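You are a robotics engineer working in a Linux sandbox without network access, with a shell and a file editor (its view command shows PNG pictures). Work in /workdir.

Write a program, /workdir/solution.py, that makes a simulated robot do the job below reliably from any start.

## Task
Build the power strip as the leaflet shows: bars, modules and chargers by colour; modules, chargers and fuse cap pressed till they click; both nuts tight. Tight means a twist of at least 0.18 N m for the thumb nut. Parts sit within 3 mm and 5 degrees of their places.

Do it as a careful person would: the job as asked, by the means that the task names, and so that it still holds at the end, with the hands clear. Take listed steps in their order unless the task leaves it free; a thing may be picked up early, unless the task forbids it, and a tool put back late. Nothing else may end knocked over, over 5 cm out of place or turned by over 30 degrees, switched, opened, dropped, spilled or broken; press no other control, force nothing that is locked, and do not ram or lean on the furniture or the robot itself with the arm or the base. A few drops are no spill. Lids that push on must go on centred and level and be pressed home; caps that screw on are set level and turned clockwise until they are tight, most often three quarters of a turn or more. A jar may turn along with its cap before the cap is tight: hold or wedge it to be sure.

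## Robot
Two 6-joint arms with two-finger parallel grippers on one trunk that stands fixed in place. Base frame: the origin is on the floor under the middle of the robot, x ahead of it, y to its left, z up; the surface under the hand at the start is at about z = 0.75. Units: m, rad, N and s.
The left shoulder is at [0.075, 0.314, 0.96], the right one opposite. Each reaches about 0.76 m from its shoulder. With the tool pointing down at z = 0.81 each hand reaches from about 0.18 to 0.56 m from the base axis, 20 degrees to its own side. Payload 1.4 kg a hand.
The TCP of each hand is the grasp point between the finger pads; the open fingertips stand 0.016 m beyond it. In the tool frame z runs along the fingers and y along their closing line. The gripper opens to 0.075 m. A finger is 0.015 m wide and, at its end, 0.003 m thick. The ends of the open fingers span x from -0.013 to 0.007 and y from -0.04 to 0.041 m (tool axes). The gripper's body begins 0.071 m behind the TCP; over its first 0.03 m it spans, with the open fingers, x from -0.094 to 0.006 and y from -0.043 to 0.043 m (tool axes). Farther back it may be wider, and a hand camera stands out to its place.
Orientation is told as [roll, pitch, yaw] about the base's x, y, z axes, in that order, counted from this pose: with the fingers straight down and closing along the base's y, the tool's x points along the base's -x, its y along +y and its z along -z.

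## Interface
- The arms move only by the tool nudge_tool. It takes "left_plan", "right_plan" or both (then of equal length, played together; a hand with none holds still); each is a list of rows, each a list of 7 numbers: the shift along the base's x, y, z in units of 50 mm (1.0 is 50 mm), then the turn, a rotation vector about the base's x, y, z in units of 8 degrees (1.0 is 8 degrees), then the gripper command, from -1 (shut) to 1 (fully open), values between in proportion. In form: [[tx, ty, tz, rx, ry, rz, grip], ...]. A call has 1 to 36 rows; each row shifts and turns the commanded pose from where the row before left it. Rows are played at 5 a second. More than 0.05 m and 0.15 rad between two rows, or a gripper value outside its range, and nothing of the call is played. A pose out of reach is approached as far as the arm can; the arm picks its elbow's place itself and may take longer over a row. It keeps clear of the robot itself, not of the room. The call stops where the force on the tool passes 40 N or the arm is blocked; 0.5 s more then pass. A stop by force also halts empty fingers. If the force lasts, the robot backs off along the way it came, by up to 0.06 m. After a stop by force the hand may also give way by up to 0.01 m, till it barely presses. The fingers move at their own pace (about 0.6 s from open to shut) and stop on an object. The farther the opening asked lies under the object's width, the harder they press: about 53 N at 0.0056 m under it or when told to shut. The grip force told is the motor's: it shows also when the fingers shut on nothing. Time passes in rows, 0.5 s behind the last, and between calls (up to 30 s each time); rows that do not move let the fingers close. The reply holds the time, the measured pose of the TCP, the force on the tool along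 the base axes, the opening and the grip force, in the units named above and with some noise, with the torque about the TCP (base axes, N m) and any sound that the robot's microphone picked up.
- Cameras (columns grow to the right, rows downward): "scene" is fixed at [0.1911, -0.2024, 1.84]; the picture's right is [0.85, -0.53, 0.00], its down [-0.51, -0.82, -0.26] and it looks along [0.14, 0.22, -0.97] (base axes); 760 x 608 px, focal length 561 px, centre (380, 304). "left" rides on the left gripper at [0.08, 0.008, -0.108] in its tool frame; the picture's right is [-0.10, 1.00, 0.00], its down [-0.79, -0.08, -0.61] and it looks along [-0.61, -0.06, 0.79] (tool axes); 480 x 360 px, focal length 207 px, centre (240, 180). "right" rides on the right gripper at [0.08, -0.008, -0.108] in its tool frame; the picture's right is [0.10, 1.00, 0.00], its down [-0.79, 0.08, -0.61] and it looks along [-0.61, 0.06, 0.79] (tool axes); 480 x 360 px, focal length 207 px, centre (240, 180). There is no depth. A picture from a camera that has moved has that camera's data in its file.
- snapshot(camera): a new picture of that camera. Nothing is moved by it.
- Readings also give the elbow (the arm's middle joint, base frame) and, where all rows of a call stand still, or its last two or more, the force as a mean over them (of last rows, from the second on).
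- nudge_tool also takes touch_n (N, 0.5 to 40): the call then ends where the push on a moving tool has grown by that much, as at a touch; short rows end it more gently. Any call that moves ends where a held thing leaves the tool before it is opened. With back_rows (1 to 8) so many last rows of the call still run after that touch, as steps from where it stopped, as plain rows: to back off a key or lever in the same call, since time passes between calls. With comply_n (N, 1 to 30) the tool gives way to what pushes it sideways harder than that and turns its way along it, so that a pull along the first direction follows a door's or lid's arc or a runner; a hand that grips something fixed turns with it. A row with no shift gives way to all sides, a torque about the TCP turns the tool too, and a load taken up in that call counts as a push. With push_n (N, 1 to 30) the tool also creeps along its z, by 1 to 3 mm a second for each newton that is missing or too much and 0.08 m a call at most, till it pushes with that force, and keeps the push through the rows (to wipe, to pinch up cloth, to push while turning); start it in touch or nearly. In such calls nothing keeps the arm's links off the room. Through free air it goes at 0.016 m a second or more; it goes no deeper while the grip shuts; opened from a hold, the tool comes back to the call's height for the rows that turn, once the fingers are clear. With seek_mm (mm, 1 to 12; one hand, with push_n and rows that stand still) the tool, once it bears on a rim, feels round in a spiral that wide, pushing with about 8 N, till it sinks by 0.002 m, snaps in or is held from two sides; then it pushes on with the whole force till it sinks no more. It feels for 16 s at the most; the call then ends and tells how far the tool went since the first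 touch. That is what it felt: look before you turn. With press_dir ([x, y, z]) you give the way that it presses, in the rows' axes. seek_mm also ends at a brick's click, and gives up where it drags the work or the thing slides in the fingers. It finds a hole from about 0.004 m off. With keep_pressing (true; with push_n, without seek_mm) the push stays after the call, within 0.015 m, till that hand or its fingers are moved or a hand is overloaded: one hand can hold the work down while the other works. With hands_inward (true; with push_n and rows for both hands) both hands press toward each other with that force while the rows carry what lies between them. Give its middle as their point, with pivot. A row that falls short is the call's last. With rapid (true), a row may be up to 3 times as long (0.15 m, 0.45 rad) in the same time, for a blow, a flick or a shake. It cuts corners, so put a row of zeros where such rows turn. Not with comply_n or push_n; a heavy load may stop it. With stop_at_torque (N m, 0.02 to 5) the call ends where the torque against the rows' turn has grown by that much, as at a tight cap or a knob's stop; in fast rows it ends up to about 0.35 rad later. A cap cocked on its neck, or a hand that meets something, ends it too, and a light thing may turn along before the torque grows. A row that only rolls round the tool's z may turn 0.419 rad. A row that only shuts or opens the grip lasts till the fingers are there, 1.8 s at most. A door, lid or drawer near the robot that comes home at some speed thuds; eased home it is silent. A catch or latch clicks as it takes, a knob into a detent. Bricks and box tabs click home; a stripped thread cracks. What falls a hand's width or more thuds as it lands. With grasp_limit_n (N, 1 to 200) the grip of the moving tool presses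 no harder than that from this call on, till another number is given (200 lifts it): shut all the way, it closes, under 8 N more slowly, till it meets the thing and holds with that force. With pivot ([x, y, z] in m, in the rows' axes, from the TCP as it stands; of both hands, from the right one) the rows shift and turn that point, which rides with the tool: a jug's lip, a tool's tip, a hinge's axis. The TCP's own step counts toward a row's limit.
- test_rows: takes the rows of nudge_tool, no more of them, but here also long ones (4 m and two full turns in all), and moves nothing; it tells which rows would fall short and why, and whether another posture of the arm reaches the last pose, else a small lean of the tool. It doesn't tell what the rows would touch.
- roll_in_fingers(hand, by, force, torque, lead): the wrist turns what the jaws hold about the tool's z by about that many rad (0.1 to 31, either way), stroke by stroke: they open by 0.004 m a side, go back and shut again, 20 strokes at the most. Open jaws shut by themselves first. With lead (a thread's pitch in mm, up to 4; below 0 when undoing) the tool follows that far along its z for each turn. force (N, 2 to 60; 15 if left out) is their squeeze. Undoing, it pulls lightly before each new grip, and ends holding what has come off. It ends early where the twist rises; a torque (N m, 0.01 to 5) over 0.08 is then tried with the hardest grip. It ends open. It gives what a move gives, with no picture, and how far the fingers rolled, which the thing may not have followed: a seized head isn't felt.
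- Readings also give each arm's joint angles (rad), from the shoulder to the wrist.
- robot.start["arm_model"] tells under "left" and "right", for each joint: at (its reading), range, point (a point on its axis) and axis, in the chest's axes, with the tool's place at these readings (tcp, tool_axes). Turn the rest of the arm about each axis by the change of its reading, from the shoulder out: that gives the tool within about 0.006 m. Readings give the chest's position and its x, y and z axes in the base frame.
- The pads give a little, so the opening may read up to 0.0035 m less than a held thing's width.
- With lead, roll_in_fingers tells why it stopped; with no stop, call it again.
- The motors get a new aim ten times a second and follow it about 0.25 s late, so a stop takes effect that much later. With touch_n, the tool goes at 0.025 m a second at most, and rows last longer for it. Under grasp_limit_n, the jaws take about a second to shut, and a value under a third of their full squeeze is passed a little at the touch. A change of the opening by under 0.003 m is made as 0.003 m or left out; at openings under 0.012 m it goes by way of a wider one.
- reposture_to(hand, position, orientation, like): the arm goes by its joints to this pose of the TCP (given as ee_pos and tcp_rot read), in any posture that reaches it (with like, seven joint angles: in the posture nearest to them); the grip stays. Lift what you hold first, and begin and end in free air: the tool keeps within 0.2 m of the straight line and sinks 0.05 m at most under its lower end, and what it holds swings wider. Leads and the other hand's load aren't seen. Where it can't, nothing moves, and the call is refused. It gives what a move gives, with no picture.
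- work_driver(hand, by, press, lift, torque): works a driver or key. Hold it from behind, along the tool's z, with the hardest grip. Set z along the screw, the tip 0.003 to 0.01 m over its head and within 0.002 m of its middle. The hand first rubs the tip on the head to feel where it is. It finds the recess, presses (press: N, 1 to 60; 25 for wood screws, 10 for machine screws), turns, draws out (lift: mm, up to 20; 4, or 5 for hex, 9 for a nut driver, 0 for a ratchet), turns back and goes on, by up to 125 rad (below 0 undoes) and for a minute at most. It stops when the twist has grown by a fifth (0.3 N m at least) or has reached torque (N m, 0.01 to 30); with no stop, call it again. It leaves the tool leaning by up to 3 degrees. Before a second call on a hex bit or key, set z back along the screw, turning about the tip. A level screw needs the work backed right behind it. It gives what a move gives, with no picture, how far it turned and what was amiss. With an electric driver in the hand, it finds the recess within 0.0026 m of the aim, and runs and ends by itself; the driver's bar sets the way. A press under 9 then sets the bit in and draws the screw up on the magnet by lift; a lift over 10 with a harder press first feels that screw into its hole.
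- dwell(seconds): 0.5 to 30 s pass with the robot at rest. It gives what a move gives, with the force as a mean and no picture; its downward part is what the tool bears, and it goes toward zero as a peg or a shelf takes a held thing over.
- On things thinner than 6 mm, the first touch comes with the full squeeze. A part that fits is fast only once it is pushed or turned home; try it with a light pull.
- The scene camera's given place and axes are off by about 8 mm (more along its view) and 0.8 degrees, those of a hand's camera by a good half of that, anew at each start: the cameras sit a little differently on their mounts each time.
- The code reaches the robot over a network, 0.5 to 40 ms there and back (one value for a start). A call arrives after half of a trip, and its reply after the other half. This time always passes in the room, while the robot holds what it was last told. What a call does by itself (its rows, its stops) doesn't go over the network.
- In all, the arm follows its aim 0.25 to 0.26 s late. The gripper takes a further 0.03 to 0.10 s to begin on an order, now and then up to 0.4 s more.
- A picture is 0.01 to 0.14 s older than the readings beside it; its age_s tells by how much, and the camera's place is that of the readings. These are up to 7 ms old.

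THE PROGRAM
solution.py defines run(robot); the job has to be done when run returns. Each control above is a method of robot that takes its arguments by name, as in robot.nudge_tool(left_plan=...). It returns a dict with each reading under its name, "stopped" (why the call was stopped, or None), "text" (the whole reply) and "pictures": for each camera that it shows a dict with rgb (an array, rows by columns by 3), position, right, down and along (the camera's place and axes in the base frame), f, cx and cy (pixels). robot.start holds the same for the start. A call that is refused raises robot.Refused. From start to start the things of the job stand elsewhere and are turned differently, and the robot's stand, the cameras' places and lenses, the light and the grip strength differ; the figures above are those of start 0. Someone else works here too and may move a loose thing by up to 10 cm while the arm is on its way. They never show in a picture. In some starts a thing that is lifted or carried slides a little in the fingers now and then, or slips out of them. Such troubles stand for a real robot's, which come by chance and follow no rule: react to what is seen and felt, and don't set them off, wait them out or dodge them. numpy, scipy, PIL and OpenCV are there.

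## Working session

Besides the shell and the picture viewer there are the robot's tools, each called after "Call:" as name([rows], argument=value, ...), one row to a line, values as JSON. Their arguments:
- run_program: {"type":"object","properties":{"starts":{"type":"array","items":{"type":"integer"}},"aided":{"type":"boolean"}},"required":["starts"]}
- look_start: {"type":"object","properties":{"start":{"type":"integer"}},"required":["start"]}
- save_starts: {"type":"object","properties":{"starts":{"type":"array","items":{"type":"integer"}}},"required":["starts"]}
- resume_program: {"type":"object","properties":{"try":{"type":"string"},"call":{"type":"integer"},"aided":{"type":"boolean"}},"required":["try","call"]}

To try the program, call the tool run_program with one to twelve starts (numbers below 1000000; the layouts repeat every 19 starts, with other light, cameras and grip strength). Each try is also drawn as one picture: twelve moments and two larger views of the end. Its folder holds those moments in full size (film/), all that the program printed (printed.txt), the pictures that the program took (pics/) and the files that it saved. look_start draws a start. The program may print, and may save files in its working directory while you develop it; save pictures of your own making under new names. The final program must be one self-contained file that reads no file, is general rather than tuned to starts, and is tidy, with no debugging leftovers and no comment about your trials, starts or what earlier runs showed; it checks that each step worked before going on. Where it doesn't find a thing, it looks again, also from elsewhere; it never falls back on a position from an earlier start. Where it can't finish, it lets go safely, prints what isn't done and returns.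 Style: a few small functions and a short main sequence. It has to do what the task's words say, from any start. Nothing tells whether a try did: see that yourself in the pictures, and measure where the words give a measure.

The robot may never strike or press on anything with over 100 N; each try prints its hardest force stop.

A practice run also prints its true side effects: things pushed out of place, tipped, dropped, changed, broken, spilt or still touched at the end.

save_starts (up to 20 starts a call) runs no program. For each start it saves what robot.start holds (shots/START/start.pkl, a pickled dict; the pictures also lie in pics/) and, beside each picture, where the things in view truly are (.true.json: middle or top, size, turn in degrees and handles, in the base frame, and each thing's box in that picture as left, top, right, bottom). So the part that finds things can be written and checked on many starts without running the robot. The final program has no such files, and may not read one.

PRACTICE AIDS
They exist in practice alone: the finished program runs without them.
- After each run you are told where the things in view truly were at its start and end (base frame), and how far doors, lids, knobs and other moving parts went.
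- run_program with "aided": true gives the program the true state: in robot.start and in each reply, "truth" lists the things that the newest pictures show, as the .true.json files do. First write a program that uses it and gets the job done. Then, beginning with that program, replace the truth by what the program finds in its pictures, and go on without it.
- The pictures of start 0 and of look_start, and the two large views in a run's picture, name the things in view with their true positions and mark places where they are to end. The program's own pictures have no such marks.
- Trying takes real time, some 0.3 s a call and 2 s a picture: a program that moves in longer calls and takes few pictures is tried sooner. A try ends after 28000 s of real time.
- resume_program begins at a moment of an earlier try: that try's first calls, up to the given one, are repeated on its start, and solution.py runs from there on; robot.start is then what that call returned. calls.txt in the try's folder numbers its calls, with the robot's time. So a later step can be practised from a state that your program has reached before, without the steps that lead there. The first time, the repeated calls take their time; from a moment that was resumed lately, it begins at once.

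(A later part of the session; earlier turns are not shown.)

Call:
run_program(starts=[57,58,59,63,64,66,68,71,74,75], aided=true)

```text
start 57: the program crashed; ended at 400 s after 284 calls; force stops 0; side effects: none; picture: runs/072_start57/film.png
truly, at the start (base frame, m): strip chassis middle [0.388, 0.122, 0.784], turned -87.0 degrees; brown bus bar middle [0.576, 0.296, 0.759], turned -89.0 degrees; green bus bar middle [0.529, 0.314, 0.761], turned -87.0 degrees; blue bus bar middle [0.463, 0.31, 0.761], turned -87.0 degrees; module deck middle [0.517, -0.082, 0.766], turned -87.0 degrees; face plate middle [0.284, 0.111, 0.764], turned -86.0 degrees; end block middle [0.284, -0.13, 0.76], turned -94.0 degrees; end block middle [0.309, -0.353, 0.76], turned -137.0 degrees; cartridge fuse middle [0.398, 0.457, 0.769], turned -87.0 degrees; fuse module middle [0.312, 0.491, 0.766], turned -101.0 degrees; lamp module middle [0.322, 0.386, 0.765], turned -96.0 degrees; white socket module middle [0.217, 0.502, 0.764], turned 0.0 degrees; red socket module middle [0.403, 0.379, 0.764], turned -71.0 degrees; blue socket module middle [0.247, 0.415, 0.764], turned 38.0 degrees; usb module middle [0.317, 0.575, 0.764], turned 4.0 degrees; thumb nut middle [0.26, -0.281, 0.758], turned 48.0 degrees
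truly, at the end (base frame, m): strip chassis middle [0.388, 0.122, 0.784], turned -87.0 degrees; brown bus bar middle [0.576, 0.296, 0.759], turned -89.0 degrees; green bus bar middle [0.529, 0.314, 0.761], turned -87.0 degrees; blue bus bar middle [0.463, 0.31, 0.761], turned -87.0 degrees; module deck middle [0.388, 0.122, 0.782], turned -87.0 degrees; face plate middle [0.284, 0.111, 0.764], turned -86.0 degrees; end block middle [0.284, -0.13, 0.76], turned -94.0 degrees; end block middle [0.309, -0.353, 0.76], turned -137.0 degrees; cartridge fuse middle [0.382, 0.248, 0.815], turned -83.0 degrees; fuse module middle [0.382, 0.247, 0.799], turned -87.0 degrees; lamp module middle [0.384, 0.197, 0.799], turned 93.0 degrees; white socket module middle [0.217, 0.502, 0.764], turned 0.0 degrees; red socket module middle [0.389, 0.098, 0.797], turned -87.0 degrees; blue socket module middle [0.247, 0.415, 0.764], turned 38.0 degrees; usb module middle [0.317, 0.575, 0.764], turned 4.0 degrees; thumb nut middle [0.26, -0.281, 0.758], turned 48.0 degrees
SystemError: experiment

start 58: the program crashed; ended at 431 s after 335 calls; force stops 0; side effects: none; picture: runs/072_start58/film.png
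truly, at the start (base frame, m): strip chassis middle [0.538, -0.029, 0.784], turned -87.0 degrees; brown bus bar middle [0.646, 0.162, 0.761], turned -87.0 degrees; green bus bar middle [0.679, 0.164, 0.761], turned -87.0 degrees; blue bus bar middle [0.613, 0.16, 0.761], turned -87.0 degrees; module deck middle [0.669, -0.192, 0.766], turned -91.0 degrees; face plate middle [0.398, -0.034, 0.764], turned -84.0 degrees; end block middle [0.415, -0.278, 0.76], turned 153.0 degrees; end block middle [0.659, -0.435, 0.76], turned -161.0 degrees; cartridge fuse middle [0.548, 0.307, 0.769], turned -87.0 degrees; fuse module middle [0.436, 0.306, 0.766], turned -79.0 degrees; lamp module middle [0.477, 0.236, 0.765], turned -167.0 degrees; white socket module middle [0.453, 0.374, 0.764], turned -83.0 degrees; red socket module middle [0.546, 0.254, 0.764], turned -78.0 degrees; blue socket module middle [0.385, 0.213, 0.764], turned -64.0 degrees; usb module middle [0.531, 0.388, 0.764], turned -131.0 degrees; thumb nut middle [0.573, -0.317, 0.758], turned -107.0 degrees
truly, at the end (base frame, m): strip chassis middle [0.538, -0.029, 0.784], turned -87.0 degrees; brown bus bar middle [0.646, 0.162, 0.761], turned -87.0 degrees; green bus bar middle [0.679, 0.164, 0.761], turned -87.0 degrees; blue bus bar middle [0.613, 0.16, 0.761], turned -87.0 degrees; module deck middle [0.538, -0.029, 0.782], turned -87.0 degrees; face plate middle [0.398, -0.034, 0.764], turned -84.0 degrees; end block middle [0.415, -0.278, 0.76], turned 153.0 degrees; end block middle [0.659, -0.435, 0.76], turned -161.0 degrees; cartridge fuse middle [0.531, 0.096, 0.816], turned -41.0 degrees; fuse module middle [0.532, 0.096, 0.799], turned -87.0 degrees; lamp module middle [0.534, 0.046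, 0.799], turned 93.0 degrees; white socket module middle [0.453, 0.374, 0.764], turned -83.0 degrees; red socket module middle [0.539, -0.054, 0.797], turned -86.0 degrees; blue socket module middle [0.385, 0.213, 0.764], turned -64.0 degrees; usb module middle [0.531, 0.388, 0.764], turned -131.0 degrees; thumb nut middle [0.573, -0.317, 0.758], turned -107.0 degrees
SystemError: experiment

start 59: the program crashed; ended at 432 s after 324 calls; force stops 0; side effects: none; picture: runs/072_start59/film.png
truly, at the start (base frame, m): strip chassis middle [0.388, -0.029, 0.784], turned -87.0 degrees; brown bus bar middle [0.496, 0.162, 0.761], turned -87.0 degrees; green bus bar middle [0.529, 0.164, 0.761], turned -87.0 degrees; blue bus bar middle [0.463, 0.16, 0.761], turned -87.0 degrees; module deck middle [0.541, -0.195, 0.766], turned -94.0 degrees; face plate middle [0.253, -0.08, 0.764], turned -82.0 degrees; end block middle [0.358, -0.256, 0.761], turned -93.0 degrees; end block middle [0.331, -0.453, 0.76], turned 4.0 degrees; fuse module middle [0.246, 0.267, 0.766], turned -74.0 degrees; lamp module middle [0.314, 0.272, 0.765], turned -81.0 degrees; white socket module middle [0.227, 0.366, 0.764], turned 22.0 degrees; red socket module middle [0.399, 0.227, 0.764], turned -87.0 degrees; blue socket module middle [0.248, 0.178, 0.764], turned 59.0 degrees; usb module middle [0.414, 0.467, 0.764], turned 73.0 degrees; thumb nut middle [0.296, -0.369, 0.758], turned -33.0 degrees; thumb nut middle [0.438, -0.291, 0.758], turned -173.0 degrees
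truly, at the end (base frame, m): strip chassis middle [0.388, -0.029, 0.784], turned -87.0 degrees; brown bus bar middle [0.496, 0.162, 0.761], turned -87.0 degrees; green bus bar middle [0.529, 0.164, 0.761], turned -87.0 degrees; blue bus bar middle [0.463, 0.16, 0.761], turned -87.0 degrees; module deck middle [0.388, -0.028, 0.782], turned -87.0 degrees; face plate middle [0.253, -0.08, 0.764], turned -82.0 degrees; end block middle [0.358, -0.256, 0.761], turned -93.0 degrees; end block middle [0.331, -0.453, 0.76], turned 4.0 degrees; cartridge fuse middle [0.382, 0.098, 0.815], turned -97.0 degrees; fuse module middle [0.382, 0.097, 0.799], turned -87.0 degrees; lamp module middle [0.384, 0.047, 0.799], turned 93.0 degrees; white socket module middle [0.227, 0.366, 0.764], turned 22.0 degrees; red socket module middle [0.389, -0.053, 0.797], turned -87.0 degrees; blue socket module middle [0.248, 0.178, 0.764], turned 59.0 degrees; usb module middle [0.414, 0.467, 0.764], turned 73.0 degrees; thumb nut middle [0.296, -0.369, 0.758], turned -33.0 degrees
SystemError: experiment

start 63: the program crashed; ended at 403 s after 300 calls; force stops 0; side effects: none; picture: runs/072_start63/film.png
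truly, at the start (base frame, m): strip chassis middle [0.438, 0.021, 0.784], turned -87.0 degrees; brown bus bar middle [0.546, 0.212, 0.761], turned -87.0 degrees; green bus bar middle [0.606, 0.211, 0.759], turned -89.0 degrees; blue bus bar middle [0.513, 0.21, 0.761], turned -87.0 degrees; module deck middle [0.557, -0.144, 0.766], turned -83.0 degrees; face plate middle [0.323, 0.015, 0.764], turned -87.0 degrees; end block middle [0.451, -0.485, 0.76], turned -149.0 degrees; end block middle [0.305, -0.223, 0.76], turned -1.0 degrees; cartridge fuse middle [0.448, 0.357, 0.769], turned -87.0 degrees; fuse module middle [0.356, 0.341, 0.766], turned -71.0 degrees; lamp module middle [0.388, 0.265, 0.765], turned -84.0 degrees; white socket module middle [0.336, 0.429, 0.764], turned -20.0 degrees; red socket module middle [0.452, 0.285, 0.764], turned -81.0 degrees; blue socket module middle [0.289, 0.273, 0.764], turned -93.0 degrees; usb module middle [0.308, 0.506, 0.764], turned 92.0 degrees; thumb nut middle [0.529, -0.38, 0.758], turned 32.0 degrees
truly, at the end (base frame, m): strip chassis middle [0.438, 0.021, 0.784], turned -87.0 degrees; brown bus bar middle [0.546, 0.212, 0.761], turned -87.0 degrees; green bus bar middle [0.606, 0.211, 0.759], turned -89.0 degrees; blue bus bar middle [0.513, 0.21, 0.761], turned -87.0 degrees; module deck middle [0.438, 0.022, 0.782], turned -87.0 degrees; face plate middle [0.323, 0.015, 0.764], turned -87.0 degrees; end block middle [0.451, -0.485, 0.76], turned -149.0 degrees; end block middle [0.305, -0.223, 0.76], turned -1.0 degrees; cartridge fuse middle [0.431, 0.147, 0.815], turned -106.0 degrees; fuse module middle [0.431, 0.147, 0.799], turned -87.0 degrees; lamp module middle [0.434, 0.097, 0.799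], turned -87.0 degrees; white socket module middle [0.336, 0.429, 0.764], turned -20.0 degrees; red socket module middle [0.439, -0.003, 0.797], turned -87.0 degrees; blue socket module middle [0.289, 0.273, 0.764], turned -93.0 degrees; usb module middle [0.308, 0.506, 0.764], turned 92.0 degrees; thumb nut middle [0.529, -0.38, 0.758], turned 32.0 degrees
SystemError: experiment

start 64: the program crashed; ended at 418 s after 318 calls; force stops 0; side effects: none; picture: runs/072_start64/film.png
truly, at the start (base frame, m): strip chassis middle [0.329, 0.059, 0.784], turned 95.0 degrees; brown bus bar middle [0.446, 0.262, 0.761], turned -87.0 degrees; green bus bar middle [0.508, 0.271, 0.751], turned -84.0 degrees; blue bus bar middle [0.413, 0.26, 0.761], turned -87.0 degrees; module deck middle [0.468, -0.128, 0.766], turned -90.0 degrees; face plate middle [0.205, 0.063, 0.764], turned -84.0 degrees; end block middle [0.411, -0.397, 0.76], turned 22.0 degrees; end block middle [0.33, -0.439, 0.76], turned -177.0 degrees; cartridge fuse middle [0.348, 0.407, 0.769], turned -87.0 degrees; fuse module middle [0.279, 0.428, 0.766], turned -88.0 degrees; lamp module middle [0.287, 0.339, 0.765], turned -89.0 degrees; white socket module middle [0.184, 0.451, 0.764], turned -32.0 degrees; red socket module middle [0.35, 0.302, 0.764], turned 4.0 degrees; blue socket module middle [0.189, 0.339, 0.764], turned -72.0 degrees; usb module middle [0.416, 0.461, 0.764], turned -100.0 degrees; thumb nut middle [0.381, -0.219, 0.758], turned -110.0 degrees
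truly, at the end (base frame, m): strip chassis middle [0.329, 0.059, 0.784], turned 95.0 degrees; brown bus bar middle [0.446, 0.262, 0.761], turned -87.0 degrees; green bus bar middle [0.508, 0.271, 0.751], turned -84.0 degrees; blue bus bar middle [0.413, 0.26, 0.761], turned -87.0 degrees; module deck middle [0.329, 0.06, 0.782], turned 95.0 degrees; face plate middle [0.205, 0.063, 0.764], turned -84.0 degrees; end block middle [0.411, -0.397, 0.76], turned 22.0 degrees; end block middle [0.33, -0.439, 0.76], turned -177.0 degrees; cartridge fuse middle [0.34, -0.064, 0.815], turned -84.0 degrees; fuse module middle [0.339, -0.065, 0.799], turned 95.0 degrees; lamp module middle [0.335, -0.015, 0.799], turned -85.0 degrees; white socket module middle [0.184, 0.451, 0.764], turned -32.0 degrees; red socket module middle [0.327, 0.085, 0.797], turned -85.0 degrees; blue socket module middle [0.189, 0.339, 0.764], turned -72.0 degrees; usb module middle [0.416, 0.461, 0.764], turned -100.0 degrees; thumb nut middle [0.381, -0.219, 0.758], turned -110.0 degrees
SystemError: experiment

start 66: the program crashed; ended at 388 s after 297 calls; force stops 0; side effects: none; picture: runs/072_start66/film.png
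truly, at the start (base frame, m): strip chassis middle [0.476, 0.035, 0.784], turned -87.0 degrees; brown bus bar middle [0.596, 0.212, 0.761], turned -87.0 degrees; green bus bar middle [0.636, 0.21, 0.761], turned -87.0 degrees; blue bus bar middle [0.563, 0.21, 0.761], turned -87.0 degrees; module deck middle [0.624, -0.187, 0.766], turned -91.0 degrees; face plate middle [0.373, 0.015, 0.764], turned -87.0 degrees; end block middle [0.377, -0.221, 0.76], turned -59.0 degrees; end block middle [0.372, -0.405, 0.76], turned -64.0 degrees; fuse module middle [0.387, 0.356, 0.766], turned -93.0 degrees; lamp module middle [0.425, 0.292, 0.765], turned -88.0 degrees; white socket module middle [0.442, 0.433, 0.764], turned 121.0 degrees; red socket module middle [0.505, 0.311, 0.765], turned 74.0 degrees; blue socket module middle [0.355, 0.273, 0.764], turned -95.0 degrees; usb module middle [0.573, 0.496, 0.764], turned 81.0 degrees; thumb nut middle [0.542, -0.282, 0.758], turned 87.0 degrees; thumb nut middle [0.515, -0.464, 0.758], turned 130.0 degrees
truly, at the end (base frame, m): strip chassis middle [0.476, 0.035, 0.784], turned -87.0 degrees; brown bus bar middle [0.596, 0.212, 0.761], turned -87.0 degrees; green bus bar middle [0.636, 0.21, 0.761], turned -87.0 degrees; blue bus bar middle [0.563, 0.21, 0.761], turned -87.0 degrees; module deck middle [0.476, 0.036, 0.782], turned -87.0 degrees; face plate middle [0.373, 0.015, 0.764], turned -87.0 degrees; end block middle [0.377, -0.221, 0.76], turned -59.0 degrees; end block middle [0.372, -0.405, 0.76], turned -64.0 degrees; cartridge fuse middle [0.47, 0.161, 0.816], turned -97.0 degrees; fuse module middle [0.47, 0.161, 0.799], turned -87.0 degrees; lamp module middle [0.473, 0.111, 0.799], turned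 -87.0 degrees; white socket module middle [0.442, 0.433, 0.764], turned 121.0 degrees; red socket module middle [0.477, 0.011, 0.797], turned 92.0 degrees; blue socket module middle [0.355, 0.273, 0.764], turned -95.0 degrees; usb module middle [0.573, 0.496, 0.764], turned 81.0 degrees; thumb nut middle [0.542, -0.282, 0.758], turned 87.0 degrees
SystemError: experiment

start 68: the program crashed; ended at 388 s after 289 calls; force stops 0; side effects: none; picture: runs/072_start68/film.png
truly, at the start (base frame, m): strip chassis middle [0.488, -0.029, 0.784], turned -87.0 degrees; brown bus bar middle [0.68, 0.112, 0.759], turned -88.0 degrees; green bus bar middle [0.629, 0.165, 0.761], turned -80.0 degrees; blue bus bar middle [0.563, 0.16, 0.761], turned -87.0 degrees; module deck middle [0.616, -0.274, 0.766], turned -84.0 degrees; face plate middle [0.347, -0.028, 0.764], turned -84.0 degrees; end block middle [0.368, -0.294, 0.76], turned -134.0 degrees; end block middle [0.424, -0.548, 0.76], turned -125.0 degrees; cartridge fuse middle [0.498, 0.307, 0.769], turned -87.0 degrees; fuse module middle [0.436, 0.329, 0.766], turned -80.0 degrees; lamp module middle [0.403, 0.233, 0.765], turned -87.0 degrees; white socket module middle [0.337, 0.323, 0.764], turned -88.0 degrees; red socket module middle [0.487, 0.21, 0.764], turned -87.0 degrees; blue socket module middle [0.34, 0.212, 0.764], turned -82.0 degrees; usb module middle [0.503, 0.438, 0.764], turned -11.0 degrees; thumb nut middle [0.526, -0.317, 0.758], turned -160.0 degrees
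truly, at the end (base frame, m): strip chassis middle [0.488, -0.029, 0.784], turned -87.0 degrees; brown bus bar middle [0.68, 0.112, 0.759], turned -88.0 degrees; green bus bar middle [0.629, 0.165, 0.761], turned -80.0 degrees; blue bus bar middle [0.563, 0.16, 0.761], turned -87.0 degrees; module deck middle [0.487, -0.029, 0.782], turned -87.0 degrees; face plate middle [0.347, -0.028, 0.764], turned -84.0 degrees; end block middle [0.368, -0.294, 0.76], turned -134.0 degrees; end block middle [0.424, -0.548, 0.76], turned -125.0 degrees; cartridge fuse middle [0.48, 0.096, 0.815], turned 67.0 degrees; fuse module middle [0.481, 0.096, 0.799], turned -87.0 degrees; lamp module middle [0.483, 0.046, 0.799], turned -87.0 degrees; white socket module middle [0.337, 0.323, 0.764], turned -88.0 degrees; red socket module middle [0.489, -0.053, 0.797], turned -87.0 degrees; blue socket module middle [0.34, 0.212, 0.764], turned -82.0 degrees; usb module middle [0.503, 0.438, 0.764], turned -11.0 degrees; thumb nut middle [0.526, -0.317, 0.758], turned -160.0 degrees
SystemError: experiment

start 71: the program crashed; ended at 393 s after 289 calls; force stops 0; side effects: none; picture: runs/072_start71/film.png
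truly, at the start (base frame, m): strip chassis middle [0.438, -0.079, 0.784], turned -87.0 degrees; brown bus bar middle [0.546, 0.112, 0.761], turned -87.0 degrees; green bus bar middle [0.6, 0.087, 0.76], turned -95.0 degrees; blue bus bar middle [0.513, 0.11, 0.761], turned -87.0 degrees; module deck middle [0.582, -0.284, 0.766], turned -89.0 degrees; face plate middle [0.309, -0.13, 0.764], turned -86.0 degrees; end block middle [0.333, -0.42, 0.76], turned -42.0 degrees; end block middle [0.325, -0.551, 0.76], turned 32.0 degrees; fuse module middle [0.306, 0.227, 0.766], turned -67.0 degrees; lamp module middle [0.385, 0.21, 0.765], turned -106.0 degrees; white socket module middle [0.292, 0.324, 0.764], turned 56.0 degrees; red socket module middle [0.452, 0.178, 0.764], turned 2.0 degrees; blue socket module middle [0.299, 0.116, 0.764], turned -112.0 degrees; usb module middle [0.42, 0.343, 0.764], turned -43.0 degrees; thumb nut middle [0.516, -0.558, 0.758], turned -10.0 degrees; thumb nut middle [0.426, -0.548, 0.758], turned -3.0 degrees
truly, at the end (base frame, m): strip chassis middle [0.438, -0.079, 0.784], turned -87.0 degrees; brown bus bar middle [0.546, 0.112, 0.761], turned -87.0 degrees; green bus bar middle [0.6, 0.087, 0.76], turned -95.0 degrees; blue bus bar middle [0.513, 0.11, 0.761], turned -87.0 degrees; module deck middle [0.438, -0.08, 0.782], turned -87.0 degrees; face plate middle [0.309, -0.13, 0.764], turned -86.0 degrees; end block middle [0.333, -0.42, 0.76], turned -42.0 degrees; end block middle [0.325, -0.551, 0.76], turned 32.0 degrees; cartridge fuse middle [0.431, 0.046, 0.815], turned -59.0 degrees; fuse module middle [0.432, 0.045, 0.799], turned -87.0 degrees; lamp module middle [0.434, -0.005, 0.799], turned 93.0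 degrees; white socket module middle [0.292, 0.324, 0.764], turned 56.0 degrees; red socket module middle [0.44, -0.105, 0.797], turned -87.0 degrees; blue socket module middle [0.299, 0.116, 0.764], turned -112.0 degrees; usb module middle [0.42, 0.343, 0.764], turned -43.0 degrees; thumb nut middle [0.516, -0.558, 0.758], turned -10.0 degrees
SystemError: experiment

start 74: the program crashed; ended at 444 s after 324 calls; force stops 0; side effects: none; picture: runs/072_start74/film.png
truly, at the start (base frame, m): strip chassis middle [0.388, -0.079, 0.784], turned -87.0 degrees; brown bus bar middle [0.496, 0.112, 0.761], turned -87.0 degrees; green bus bar middle [0.559, 0.079, 0.759], turned -94.0 degrees; blue bus bar middle [0.463, 0.11, 0.761], turned -87.0 degrees; module deck middle [0.516, -0.287, 0.766], turned -87.0 degrees; face plate middle [0.249, -0.086, 0.764], turned -84.0 degrees; end block middle [0.28, -0.406, 0.76], turned 104.0 degrees; end block middle [0.276, -0.544, 0.76], turned -1.0 degrees; cartridge fuse middle [0.398, 0.257, 0.769], turned -87.0 degrees; fuse module middle [0.44, 0.312, 0.766], turned 102.0 degrees; lamp module middle [0.328, 0.181, 0.765], turned -77.0 degrees; white socket module middle [0.224, 0.311, 0.764], turned 91.0 degrees; red socket module middle [0.395, 0.176, 0.764], turned -84.0 degrees; blue socket module middle [0.254, 0.187, 0.764], turned -97.0 degrees; usb module middle [0.25, 0.382, 0.764], turned 140.0 degrees; thumb nut middle [0.719, -0.216, 0.758], turned 177.0 degrees
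truly, at the end (base frame, m): strip chassis middle [0.388, -0.079, 0.784], turned -87.0 degrees; brown bus bar middle [0.496, 0.112, 0.761], turned -87.0 degrees; green bus bar middle [0.559, 0.079, 0.759], turned -94.0 degrees; blue bus bar middle [0.463, 0.11, 0.761], turned -87.0 degrees; module deck middle [0.388, -0.079, 0.782], turned -87.0 degrees; face plate middle [0.249, -0.086, 0.764], turned -84.0 degrees; end block middle [0.28, -0.406, 0.76], turned 104.0 degrees; end block middle [0.276, -0.544, 0.76], turned -1.0 degrees; cartridge fuse middle [0.381, 0.047, 0.815], turned -107.0 degrees; fuse module middle [0.381, 0.046, 0.799], turned 93.0 degrees; lamp module middle [0.384, -0.004, 0.799], turned -87.0 degrees; white socket module middle [0.224, 0.311, 0.764], turned 91.0 degrees; red socket module middle [0.389, -0.104, 0.797], turned -87.0 degrees; blue socket module middle [0.254, 0.187, 0.764], turned -97.0 degrees; usb module middle [0.25, 0.382, 0.764], turned 140.0 degrees; thumb nut middle [0.719, -0.216, 0.758], turned 177.0 degrees
SystemError: experiment

start 75: the program crashed; ended at 451 s after 319 calls; force stops 1, the hardest at 41 N; side effects: none; picture: runs/072_start75/film.png
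truly, at the start (base frame, m): strip chassis middle [0.538, -0.029, 0.784], turned -87.0 degrees; brown bus bar middle [0.646, 0.162, 0.761], turned -87.0 degrees; green bus bar middle [0.711, 0.187, 0.759], turned -82.0 degrees; blue bus bar middle [0.613, 0.16, 0.761], turned -87.0 degrees; module deck middle [0.665, -0.227, 0.766], turned -93.0 degrees; face plate middle [0.414, -0.07, 0.764], turned -86.0 degrees; end block middle [0.399, -0.334, 0.76], turned -16.0 degrees; end block middle [0.407, -0.458, 0.76], turned 21.0 degrees; cartridge fuse middle [0.548, 0.307, 0.769], turned -87.0 degrees; fuse module middle [0.51, 0.358, 0.766], turned -109.0 degrees; lamp module middle [0.401, 0.243, 0.765], turned -86.0 degrees; white socket module middle [0.372, 0.32, 0.764], turned 121.0 degrees; red socket module middle [0.537, 0.217, 0.764], turned -2.0 degrees; blue socket module middle [0.377, 0.168, 0.764], turned -150.0 degrees; usb module middle [0.518, 0.463, 0.764], turned -156.0 degrees; thumb nut middle [0.574, -0.327, 0.758], turned -77.0 degrees
truly, at the end (base frame, m): strip chassis middle [0.538, -0.029, 0.784], turned -87.0 degrees; brown bus bar middle [0.646, 0.162, 0.761], turned -87.0 degrees; green bus bar middle [0.711, 0.187, 0.759], turned -82.0 degrees; blue bus bar middle [0.613, 0.16, 0.761], turned -87.0 degrees; module deck middle [0.538, -0.03, 0.782], turned -87.0 degrees; face plate middle [0.414, -0.07, 0.764], turned -86.0 degrees; end block middle [0.399, -0.334, 0.76], turned -16.0 degrees; end block middle [0.407, -0.458, 0.76], turned 21.0 degrees; cartridge fuse middle [0.455, 0.12, 0.753], turned 67.0 degrees; fuse module middle [0.532, 0.095, 0.799], turned -87.0 degrees; lamp module middle [0.534, 0.045, 0.799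], turned -87.0 degrees; white socket module middle [0.372, 0.32, 0.764], turned 121.0 degrees; red socket module middle [0.54, -0.055, 0.797], turned 93.0 degrees; blue socket module middle [0.377, 0.168, 0.764], turned -150.0 degrees; usb module middle [0.518, 0.463, 0.764], turned -156.0 degrees; thumb nut middle [0.574, -0.327, 0.758], turned -77.0 degrees
FAILED fuse
SystemError: experiment
```

```bash
cd /workdir && cp final_066.py solution.py && ls && diff -r /tmp/src_066 src | head -200
```

```text
ba.pkl
ba.py
build.py
dims.json
e1.py
e2.py
e3.py
e4.py
e5.py
e6.py
e7.py
ed.py
exp
final_066.py
fing.pkl
fing.py
gl
ins.py
lay.py
lg
lib.py
log.txt
models.py
mv.py
pics
pl.py
pv.py
res.pkl
rp.py
runs
sh.py
shots
sm
solution.py
sr.py
src
st
start0
t1.py
t10.py
t100.py
t101.py
t102.py
t103.py
t104.py
t105.py
t106.py
t11.py
t12.py
t13.py
t14.py
t15.py
t16.py
t17.py
t18.py
t19.py
t2.py
t20.py
t21.py
t22.py
t23.py
t24.py
t25.py
t26.py
t27.py
t28.py
t3.py
t30.py
t31.py
t32.py
t33.py
t34.py
t35.py
t36.py
t37.py
t38.py
t39.py
t4.py
t40.py
t41.py
t42.py
t43.py
t44.py
t45.py
t46.py
t47.py
t48.py
t49.py
t5.py
t50.py
t51.py
t52.py
t53.py
t54.py
t55.py
t56.py
t57.py
t58.py
t59.py
t6.py
t60.py
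t61.py
t62.py
t63.py
t64.py
t65.py
t66.py
t67.py
t68.py
t69.py
t7.py
t70.py
t71.py
t72.py
t73.py
t74.py
t75.py
t76.py
t8.py
t80.py
t81.py
t82.py
t83.py
t84.py
t85.py
t86.py
t87.py
t9.py
t90.py
t91.py
tr.py
v
diff -r /tmp/src_066/c_parts.py src/c_parts.py
61,62c61,62
< def fuse_solids(caps):
<     return [prism(disc(6, 12), 6, 26, "paper"), prism(disc(6.3, 12), 0, 6, caps), prism(disc(6.3, 12), 26, 32, caps)]
---
> def fuse_solids(body, caps):
>     return [prism(disc(6, 12), 6, 26, body), prism(disc(6.3, 12), 0, 6, caps), prism(disc(6.3, 12), 26, 32, caps)]
90c90
<     "fuse": fuse_solids("chrome"),
---
>     "fuse": fuse_solids("paper", "chrome"),
99,100c99,102
< # Against the table, the caps of the fuse look dark.
< FALLEN_FUSE = Shape(fuse_solids("slate"), 1.5)
---
> # On the table, the fuse shows as a bright streak between dark caps, within a rim of shadow.
> FALLEN_FUSE = Shape(fuse_solids("white", "slate"), 1.5)
> FUSE_PRINT = Shape([prism(oblong(34, 11, 3), 0, 4, "chrome"), decal(oblong(20, 5), 4, "white")]
>                    + [decal(oblong(6, 6), 4, "slate", (13 * end, 0)) for end in ENDS])
diff -r /tmp/src_066/dbg.py src/dbg.py
5a6,8
> _print = print
> def print(*a, **k):
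>     if a[:1] != ("Trouble:",): _print(*a, **k)
62c65
<     k = int(rng.integers(5, 10))
---
>     k = int(rng.integers(2, 10))
diff -r /tmp/src_066/j_survey.py src/j_survey.py
67a68,76
> def find_dropped_fuse(world, views, fuse, region):
>     """Finds the fuse lying on the table, with the end that will be gripped toward the robot, or else standing on end."""
>     fuse.shape, spread = FALLEN_FUSE, lying_doubt(fuse, 2.5, 6)
>     prints = likely_poses(world, views, FUSE_PRINT, lying(FUSE_PRINT), region, unknown(world, views))[:3]
>     flat = [(T @ turned(Z, 180 * (T[0, 0] > 0.25)) @ shifted(-16, 0, 3.1) @ turned(Y, 90), spread) for _, T in prints]
>     upright = [(fuse.homes[0], spread), *guesses_in(world, views, fuse, [lying(fuse.shape)], region, spread)]
>     return settle_on(world, views, fuse, flat[:1], 0.62) or settle_on(world, views, fuse, flat + upright, 0.3)
> 
> 
84,86c93,95
<             if not part.dropped or len(part.failed) % 4 == 2:
<                 return find_fuse(rig, views, part, region)
<             part.shape = FALLEN_FUSE
---
>             if part.dropped and len(part.failed) % 4 != 3:
>                 return find_dropped_fuse(world, views, part, region)
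>             return find_fuse(rig, views, part, region)
95c104
<         on_top = [raised(fallen_rests(part)[0], height) for height in (0.016, 0.045) if part.kind != "fuse"]
---
>         on_top = [raised(fallen_rests(part)[0], height) for height in (0.016, 0.045)]
diff -r /tmp/src_066/k_skills.py src/k_skills.py
216c216
<     spots = rig.spots + [part.where()[:2, 3]] * (part.parent is None)
---
>     spots = rig.spots + [T[:2, 3] for T in (part.homes[-1:] if part.parent else [part.where()])]
```

```bash
cd /workdir && ./st 072_start75 'DROP fuse [0-9]' 80
```

```text
DROP fuse 2 11 [556.5 232.5 806.6] on chassis [-261.5 31.3 56.7] 0.0
 TRUE fuse est [556.7 232.5 822.6] 87.2 true {[0.55, 0.299, 0.779], 'yaw': -88.0, 'tilt': 0}
 TRUE fuse est [556.7 232.5 822.6] 87.2 true {[0.55, 0.299, 0.779], 'yaw': -88.0, 'tilt': 0}
TROUBLE fuse: dropped 
#237 319.1 l 2 {G: 200} at [555.9 232.7 842.2] lag [0.3 -1. -1.2] F [0.8 -0.1 0.1] w 15.0
#238 320.6 l 5 at [555.7 233.1 886.6] lag [1.5 -0.5 6.6] F [0.2 0.2 -0.4] w 15.0
#239 322.4 l 6 at [518.1 241. 922.1] lag [-2.4 1. 2.8] F [2.4 -0.5 0.5] w 74.5
#241 324.6 l 8 at [561.6 391.3 937.1] lag [1. -1.3 -2.6] F [-2.1 -0.2 -0.3] w 74.5
#243 328.3 l 15 at [389.5 267.2 925.4] lag [0.2 0.1 2.8] F [0.5 0.1 0.1] w 74.5
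#245 331.5 l 13 at [453.5 78.4 946.1] lag [0.3 -0.3 -0.9] F [-2.7 1.4 -0.8] w 74.5
discover fuse [0.6, 0.57, 0.57, 0.55, 0.53]
guess fuse [597.5 226.5 753.1] [-1. 0. 0.] 0.3815
guess fuse [597.5 226.5 753.1] [-1. 0. 0.] 0.3815
guess fuse [597.5 254. 753.1] [-1. 0. 0.] 0.5085
guess fuse [605. 64. 753.1] [-1. 0. 0.] 0.4454
guess fuse [549.6 306.8 753.2] [0. 0. 1.] 0.5836
guess fuse [592.5 95. 750. ] [0. 0. 1.] 0.3081
guess fuse [562.5 305. 750. ] [0. 0. 1.] 0.5841
guess fuse [587.5 267.5 750. ] [0. 0. 1.] 0.249
guess fuse [590. 127.5 750. ] [0. 0. 1.] 0.2327
guess fuse [617.5 272.5 750. ] [0. 0. 1.] 0.2725
#247 336.4 l 15 at [563.5 306.3 824.1] lag [-0.5 -1.6 1.6] F [0.3 0.1 0.1] w 74.5
#249 340.2 l 16 at [547.9 304.2 822.9] lag [0.7 0.5 4.9] F [1.8 -0.1 0. ] w 74.5
#251 344.1 l 16 at [561.1 300.5 829.3] lag [-1.3 2.2 -1.5] F [-3.3 -0.3 -0.2] w 74.5
guess fuse [561.8 304.3 751. ] [0. -0. 1.] 0.5287
way fuse 6.8258 [(0, 334, 12)] 24 2
#253 347.7 l 14 at [553.2 306.8 827.5] lag [1.1 -2.7 3.3] F [1.1 -0.2 -0.4] w 31.0
#255 349.1 l 3 at [559. 293.1 810.2] lag [1.3 -1.7 -1.7] F [-0.3 0.7 0.7] w 19.9
#257 350.2 l 2 at [557.5 293.3 808.4] lag [-0.2 1.1 -0.8] F [-2.6 0.6 0.1] w 19.9
#258 351.4 l 3 at [557.3 294.9 790.8] lag [-0.7 -0. -5.1] F [0.7 0.3 1.5] w 19.9
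#259 352.3 l 2 at [559.5 295.4 789.6] lag [-0.3 -0.5 -2.8] F [-0.2 0.2 -0.1] w 19.9
#260 353.2 l 2 at [557.2 295. 789.2] lag [-0.5 -0.8 -1.1] F [0.9 0.1 -0.4] w 19.9
 TRUE fuse est [560.2 295. 769.6] 76.1 true {[0.55, 0.299, 0.779], 'yaw': -88.0, 'tilt': 0}
#262 354.5 l 2 {G: 200} at [557.9 294.8 788.4] lag [-0.6 -1.1 -1.1] F [0.3 -0.3 0.1] w 4.7
#263 356.5 l 7 at [557.6 295.1 816. ] lag [1.9 -0.6 6.4] F [-0.8 0.6 -1.5] w 4.7
 TRUE fuse est [559.6 294.5 796.6] 77.1 true {[0.549, 0.299, 0.806], 'yaw': -89.0, 'tilt': 3}
in hand [-0.2 0. -2.1 0. 0.1 0. ] 0.0047
#265 359.6 l 12 at [532.7 96.8 874.8] lag [-1.4 -1. -1. ] F [-4.3 1.6 -0.7] w 4.7
#266 364.2 r 20 at [513.9 -100.8 889. ] lag [1.3 -0.3 0.4] F [-2. -0.4 -0.5] w 19.0
#271 366.6 l 3 at [530. 95.6 855.3] lag [1.1 -1.8 5.1] F [2.1 -0.5 0. ] w 4.7
 off 40.4 [-1.1 -1.5 21.8 -0.4 0.3 0.2] [0. 0.] False [2.1 -0.5 0. ]
#274 368.4 l 3 at [530.7 94.7 851.3] lag [0.6 -0.8 0.1] F [2.2 -0.8 -0.1] w 4.7
 off 21.5 [0.1 -0.7 17.8 -0.2 0. -0.2] [0. 0.] False [2.2 -0.8 -0.1]
#277 370.3 l 3 at [531.3 94.7 846.9] lag [-0.1 -0.2 -2. ] F [1. -0.1 1.5] w 4.7
 off 17.6 [0.1 0.1 13.4 0.1 -0. 0.1] [0. 0.] False [1. -0.1 1.5]
#280 372.4 l 4 at [528.8 95.6 835.8] lag [0.4 0.5 -8.6] F [-0.4 -0.4 5.8] w 4.7 felt [-13.1 4.9 -14.3 1.6 3.1 -0. ]
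 off [-1. -2.7 2.3 -0.3 0.2 0. ]
#281 374.5 l 8 at [527.3 95.7 833.4] lag [-30.1 12.9 -48.6] F [1.2 -0.5 14. ] w 4.6
#282 376.4 l 7 at [526. 95.7 831.7] lag [-51. 22.1 -76. ] F [1.6 -0.1 21.3] w 4.6
#283 378.4 l 7 at [522.5 96.7 825.1] lag [-71. 31. -95.2] F [1.1 -0.2 27.3] w 4.6
#285 379.5 l 4 at [530.1 94.9 832.9] lag [-11.4 5. -19.9] F [-0.5 0.5 5. ] w 0.0 heard: thud stops so far: 1, the hardest at 41 N stopped in row 4 (left hand): the force on the tool passed its limit a
#286 381.4 l 2 at [530.6 94.6 834.1] lag [-7.3 3.3 -13.3] F [4.1 -1.5 2.9] w 0.0 stops so far: 1, the hardest at 41 N
#287 382.5 l 3 at [533.1 93.4 836. ] lag [-3.7 1.4 -4. ] F [-0.7 0.3 -0.2] w 0.0 stops so far: 1, the hardest at 41 N
PRESSED False 30 [0.6 2.2 2.4 0.8 -0.5 -0.2]
#290 384.4 l 2 {G: 200} at [534.5 93.6 837. ] lag [-5.1 2.1 -5.2] F [0. -0.1 -0.3] w 15.0 stops so far: 1, the hardest at 41 N
#291 385.9 l 5 at [540.5 90.8 890.2] lag [-5.5 2.5 -5.2] F [-1.4 0. 0. ] w 15.0 stops so far: 1, the hardest at 41 N
PLACED fuse False [-0. 0. -0. -0. -0. -0.]
 TRUE fuse est [533.5 94.1 814.9] 77.6 true {[0.455, 0.12, 0.753], 'yaw': 67.0, 'tilt': 90}
 TRUE chassis est [539.2 -30.8 785.4] -87.4 true {[0.538, -0.029, 0.784], 'yaw': -87.0, 'tilt': 0}
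TROUBLE fuse: it does not sit in its place 
way fuse 9.7753 [(0, 264, 13)] 24 2
#294 391.0 r 19 at [258.4 -478.8 952.5] lag [0.4 0.3 -0. ] F [-1.5 0. -1.4] w 19.0 stops so far: 1, the hardest at 41 N
#295 392.6 l 5 at [535.2 93.1 878.6] lag [-6.3 3.9 -10.8] F [-2.6 0.8 -0.2] w 31.0 felt [6.6 -4.3 11.7 -1.5 -1.9 -0.4] stops so far: 1, the hardest at 41 N
TROUBLE fuse: it is not where it was 
#297 397.5 l 20 at [260.4 478. 951.6] lag [-7.7 4.1 -7.3] F [0.8 0.4 -0.2] w 31.0 felt [7.7 -4. 7.7 0.2 -1.9 -1. ] stops so far: 1, the hardest at 41 N
#298 402.1 r 20 at [468. -107.9 915.7] lag [1.8 -0.8 -1.7] F [-2.7 -0.8 -1. ] w 74.9 stops so far: 1, the hardest at 41 N
#300 406.5 r 19 at [262.5 -480.4 951.4] lag [-0.7 0. -1. ] F [1.9 -0.6 1.1] w 74.9 stops so far: 1, the hardest at 41 N
#301 411.3 l 21 at [463.2 105.7 915.2] lag [-5. 3.4 -11.4] F [-2.4 1. -1.2] w 75.0 felt [6.3 -4. 15.2 -0.6 -2.4 -0.2] stops so far: 1, the hardest at 41 N
#303 414.6 l 13 at [549.4 197. 938.2] lag [-7.9 5.8 -10. ] F [-2.6 0.8 -0.9] w 75.0 felt [8.9 -5.8 13.3 -0.2 -2.9 0. ] stops so far: 1, the hardest at 41 N
#305 418.4 l 16 at [324.2 53.8 937.2] lag [-6.4 1.9 -6. ] F [2.3 -1.6 0.5] w 75.0 stops so far: 1, the hardest at 41 N
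discover fuse holder [0.41, 0.41, 0.39, 0.33, 0.31]
guess fuse holder [672.5 92.5 750. ] [0. 0. 1.] 0.3218
guess fuse holder [410. 5. 750.] [0. 0. 1.] 0.2606
guess fuse holder [410. 55. 750.] [0. 0. 1.] 0.2247
guess fuse holder [670. 160. 750.] [0. 0. 1.] 0.2183
guess fuse holder [672.5 130. 750. ] [0. 0. 1.] 0.2742
#307 424.5 l 24 at [260.4 477.5 950.8] lag [-6.9 6. -8.4] F [0. -0.1 0.1] w 75.0 felt [7. -5.9 8.3 -0. -1.5 -0.2] stops so far: 1, the hardest at 41 N
#308 429.9 r 24 at [302.3 -72.1 914.8] lag [0.4 1.3 -2.9] F [-1.2 -0.7 -0.2] w 74.9 stops so far: 1, the hardest at 41 N
#310 433.4 r 14 at [524.9 -239. 923.6] lag [0.9 -1.4 -1. ] F [-3.4 -0.3 -1. ] w 74.9 stops so far: 1, the hardest at 41 N
#312 437.4 r 17 at [261.2 -479.9 950.2] lag [-0.9 -0.3 -0. ] F [0.2 -0.4 0.1] w 74.9 stops so far: 1, the hardest at 41 N
```

```bash
cd /workdir && wc -l src/*.py && cat src/y_job.py src/z_final.py
```

```text
   113 src/a_geo.py
    73 src/b_shape.py
   111 src/c_parts.py
   185 src/d_view.py
    75 src/dbg.py
   149 src/e_arm.py
   166 src/f_world.py
   109 src/g_motion.py
   251 src/h_find.py
   213 src/i_plan.py
   122 src/j_survey.py
   568 src/k_skills.py
    63 src/y_job.py
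     9 src/z_final.py
    11 src/z_main.py
  2218 total
# ---------------------------------------------------------------- the job

ATTEMPTS = 8


def leaflet_steps(rig):
    """Each part with its places, in the leaflet's order; parts of one kind go from left to right."""
    leftward, steps = np.sign(rig.chassis.where()[1, 0]), []
    for kind in FITS:
        parts = sorted([part for part in rig.kit if part.kind == kind], key=lambda part: -part.where()[1, 3] * (kind != "bar"))
        ends = (leftward, -leftward) if kind in ("block", "nut") else repeat(0)
        steps += sorted(zip(parts, map(seats, parts, ends)), key=lambda step: -leftward * step[1][0][0, 3])
    return steps


def install(rig, part, places):
    """Does what is still to be done for one part: find it, fetch it, fit it and, if it is a nut, tighten it."""
    if part not in rig.world.parts:
        find_again(rig, part)
    if part.stuck > 1:
        part.stuck = 1
        drag(rig, part)
    if not (part.fitted and size(offset(rig, part, part.seat)[:2]) < 5 * MM):
        if part.parent not in rig.arms:
            part.seat = fetch(rig, part, places)
        fit(rig, part.parent, part, part.seat)
    if part.kind == "nut":
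        tighten(rig, part)


def install_next(rig, steps):
    """Does the next step. A part that no hand could take waits till the others of its kind are out of its way."""
    steps.sort(key=lambda step: (list(FITS).index(step[0].kind), step[0].stuck > 0))
    part, places = steps[0]
    part.failed or note("===== install", part.name)  #D
    try:
        install(rig, part, places)
    except Trouble as trouble:
        part.failed.append(part.taken)
        raise Trouble(f"{part.name}: {trouble}")
    steps.pop(0)
    keep(part.name, rig)  #D


def attempt(rig, step, *details):
    """Tries a step till it has worked, and tells whether it did. A fit that breaks down counts as trouble too."""
    for _ in range(ATTEMPTS):
        try:
            free_hands(rig)
            step(rig, *details)
            return True
        except (Trouble, ValueError) as trouble:
            print("Trouble:", trouble)
            note("TROUBLE", trouble, isinstance(trouble, ValueError) and __import__("traceback").format_exc() or ""); keep("trouble", rig)  #D
    return False


def withdraw(rig):
    free_hands(rig, for_good=True)
    for arm in sorted(rig.arms, key=lambda arm: -arm.where()[2, 3]):
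        park(rig, arm)


def run(robot):
    rig = Rig(robot)
    steps = leaflet_steps(rig) if attempt(rig, take_stock) else []
    if steps and all(attempt(rig, install_next, steps) for _ in range(len(steps))):
        print("The power strip is built.")
    else:
        print("Not done:", ", ".join(part.name for part, _ in steps) or "the whole power strip")
    if not attempt(rig, withdraw):
        print("Not done: the hands are not clear")
```

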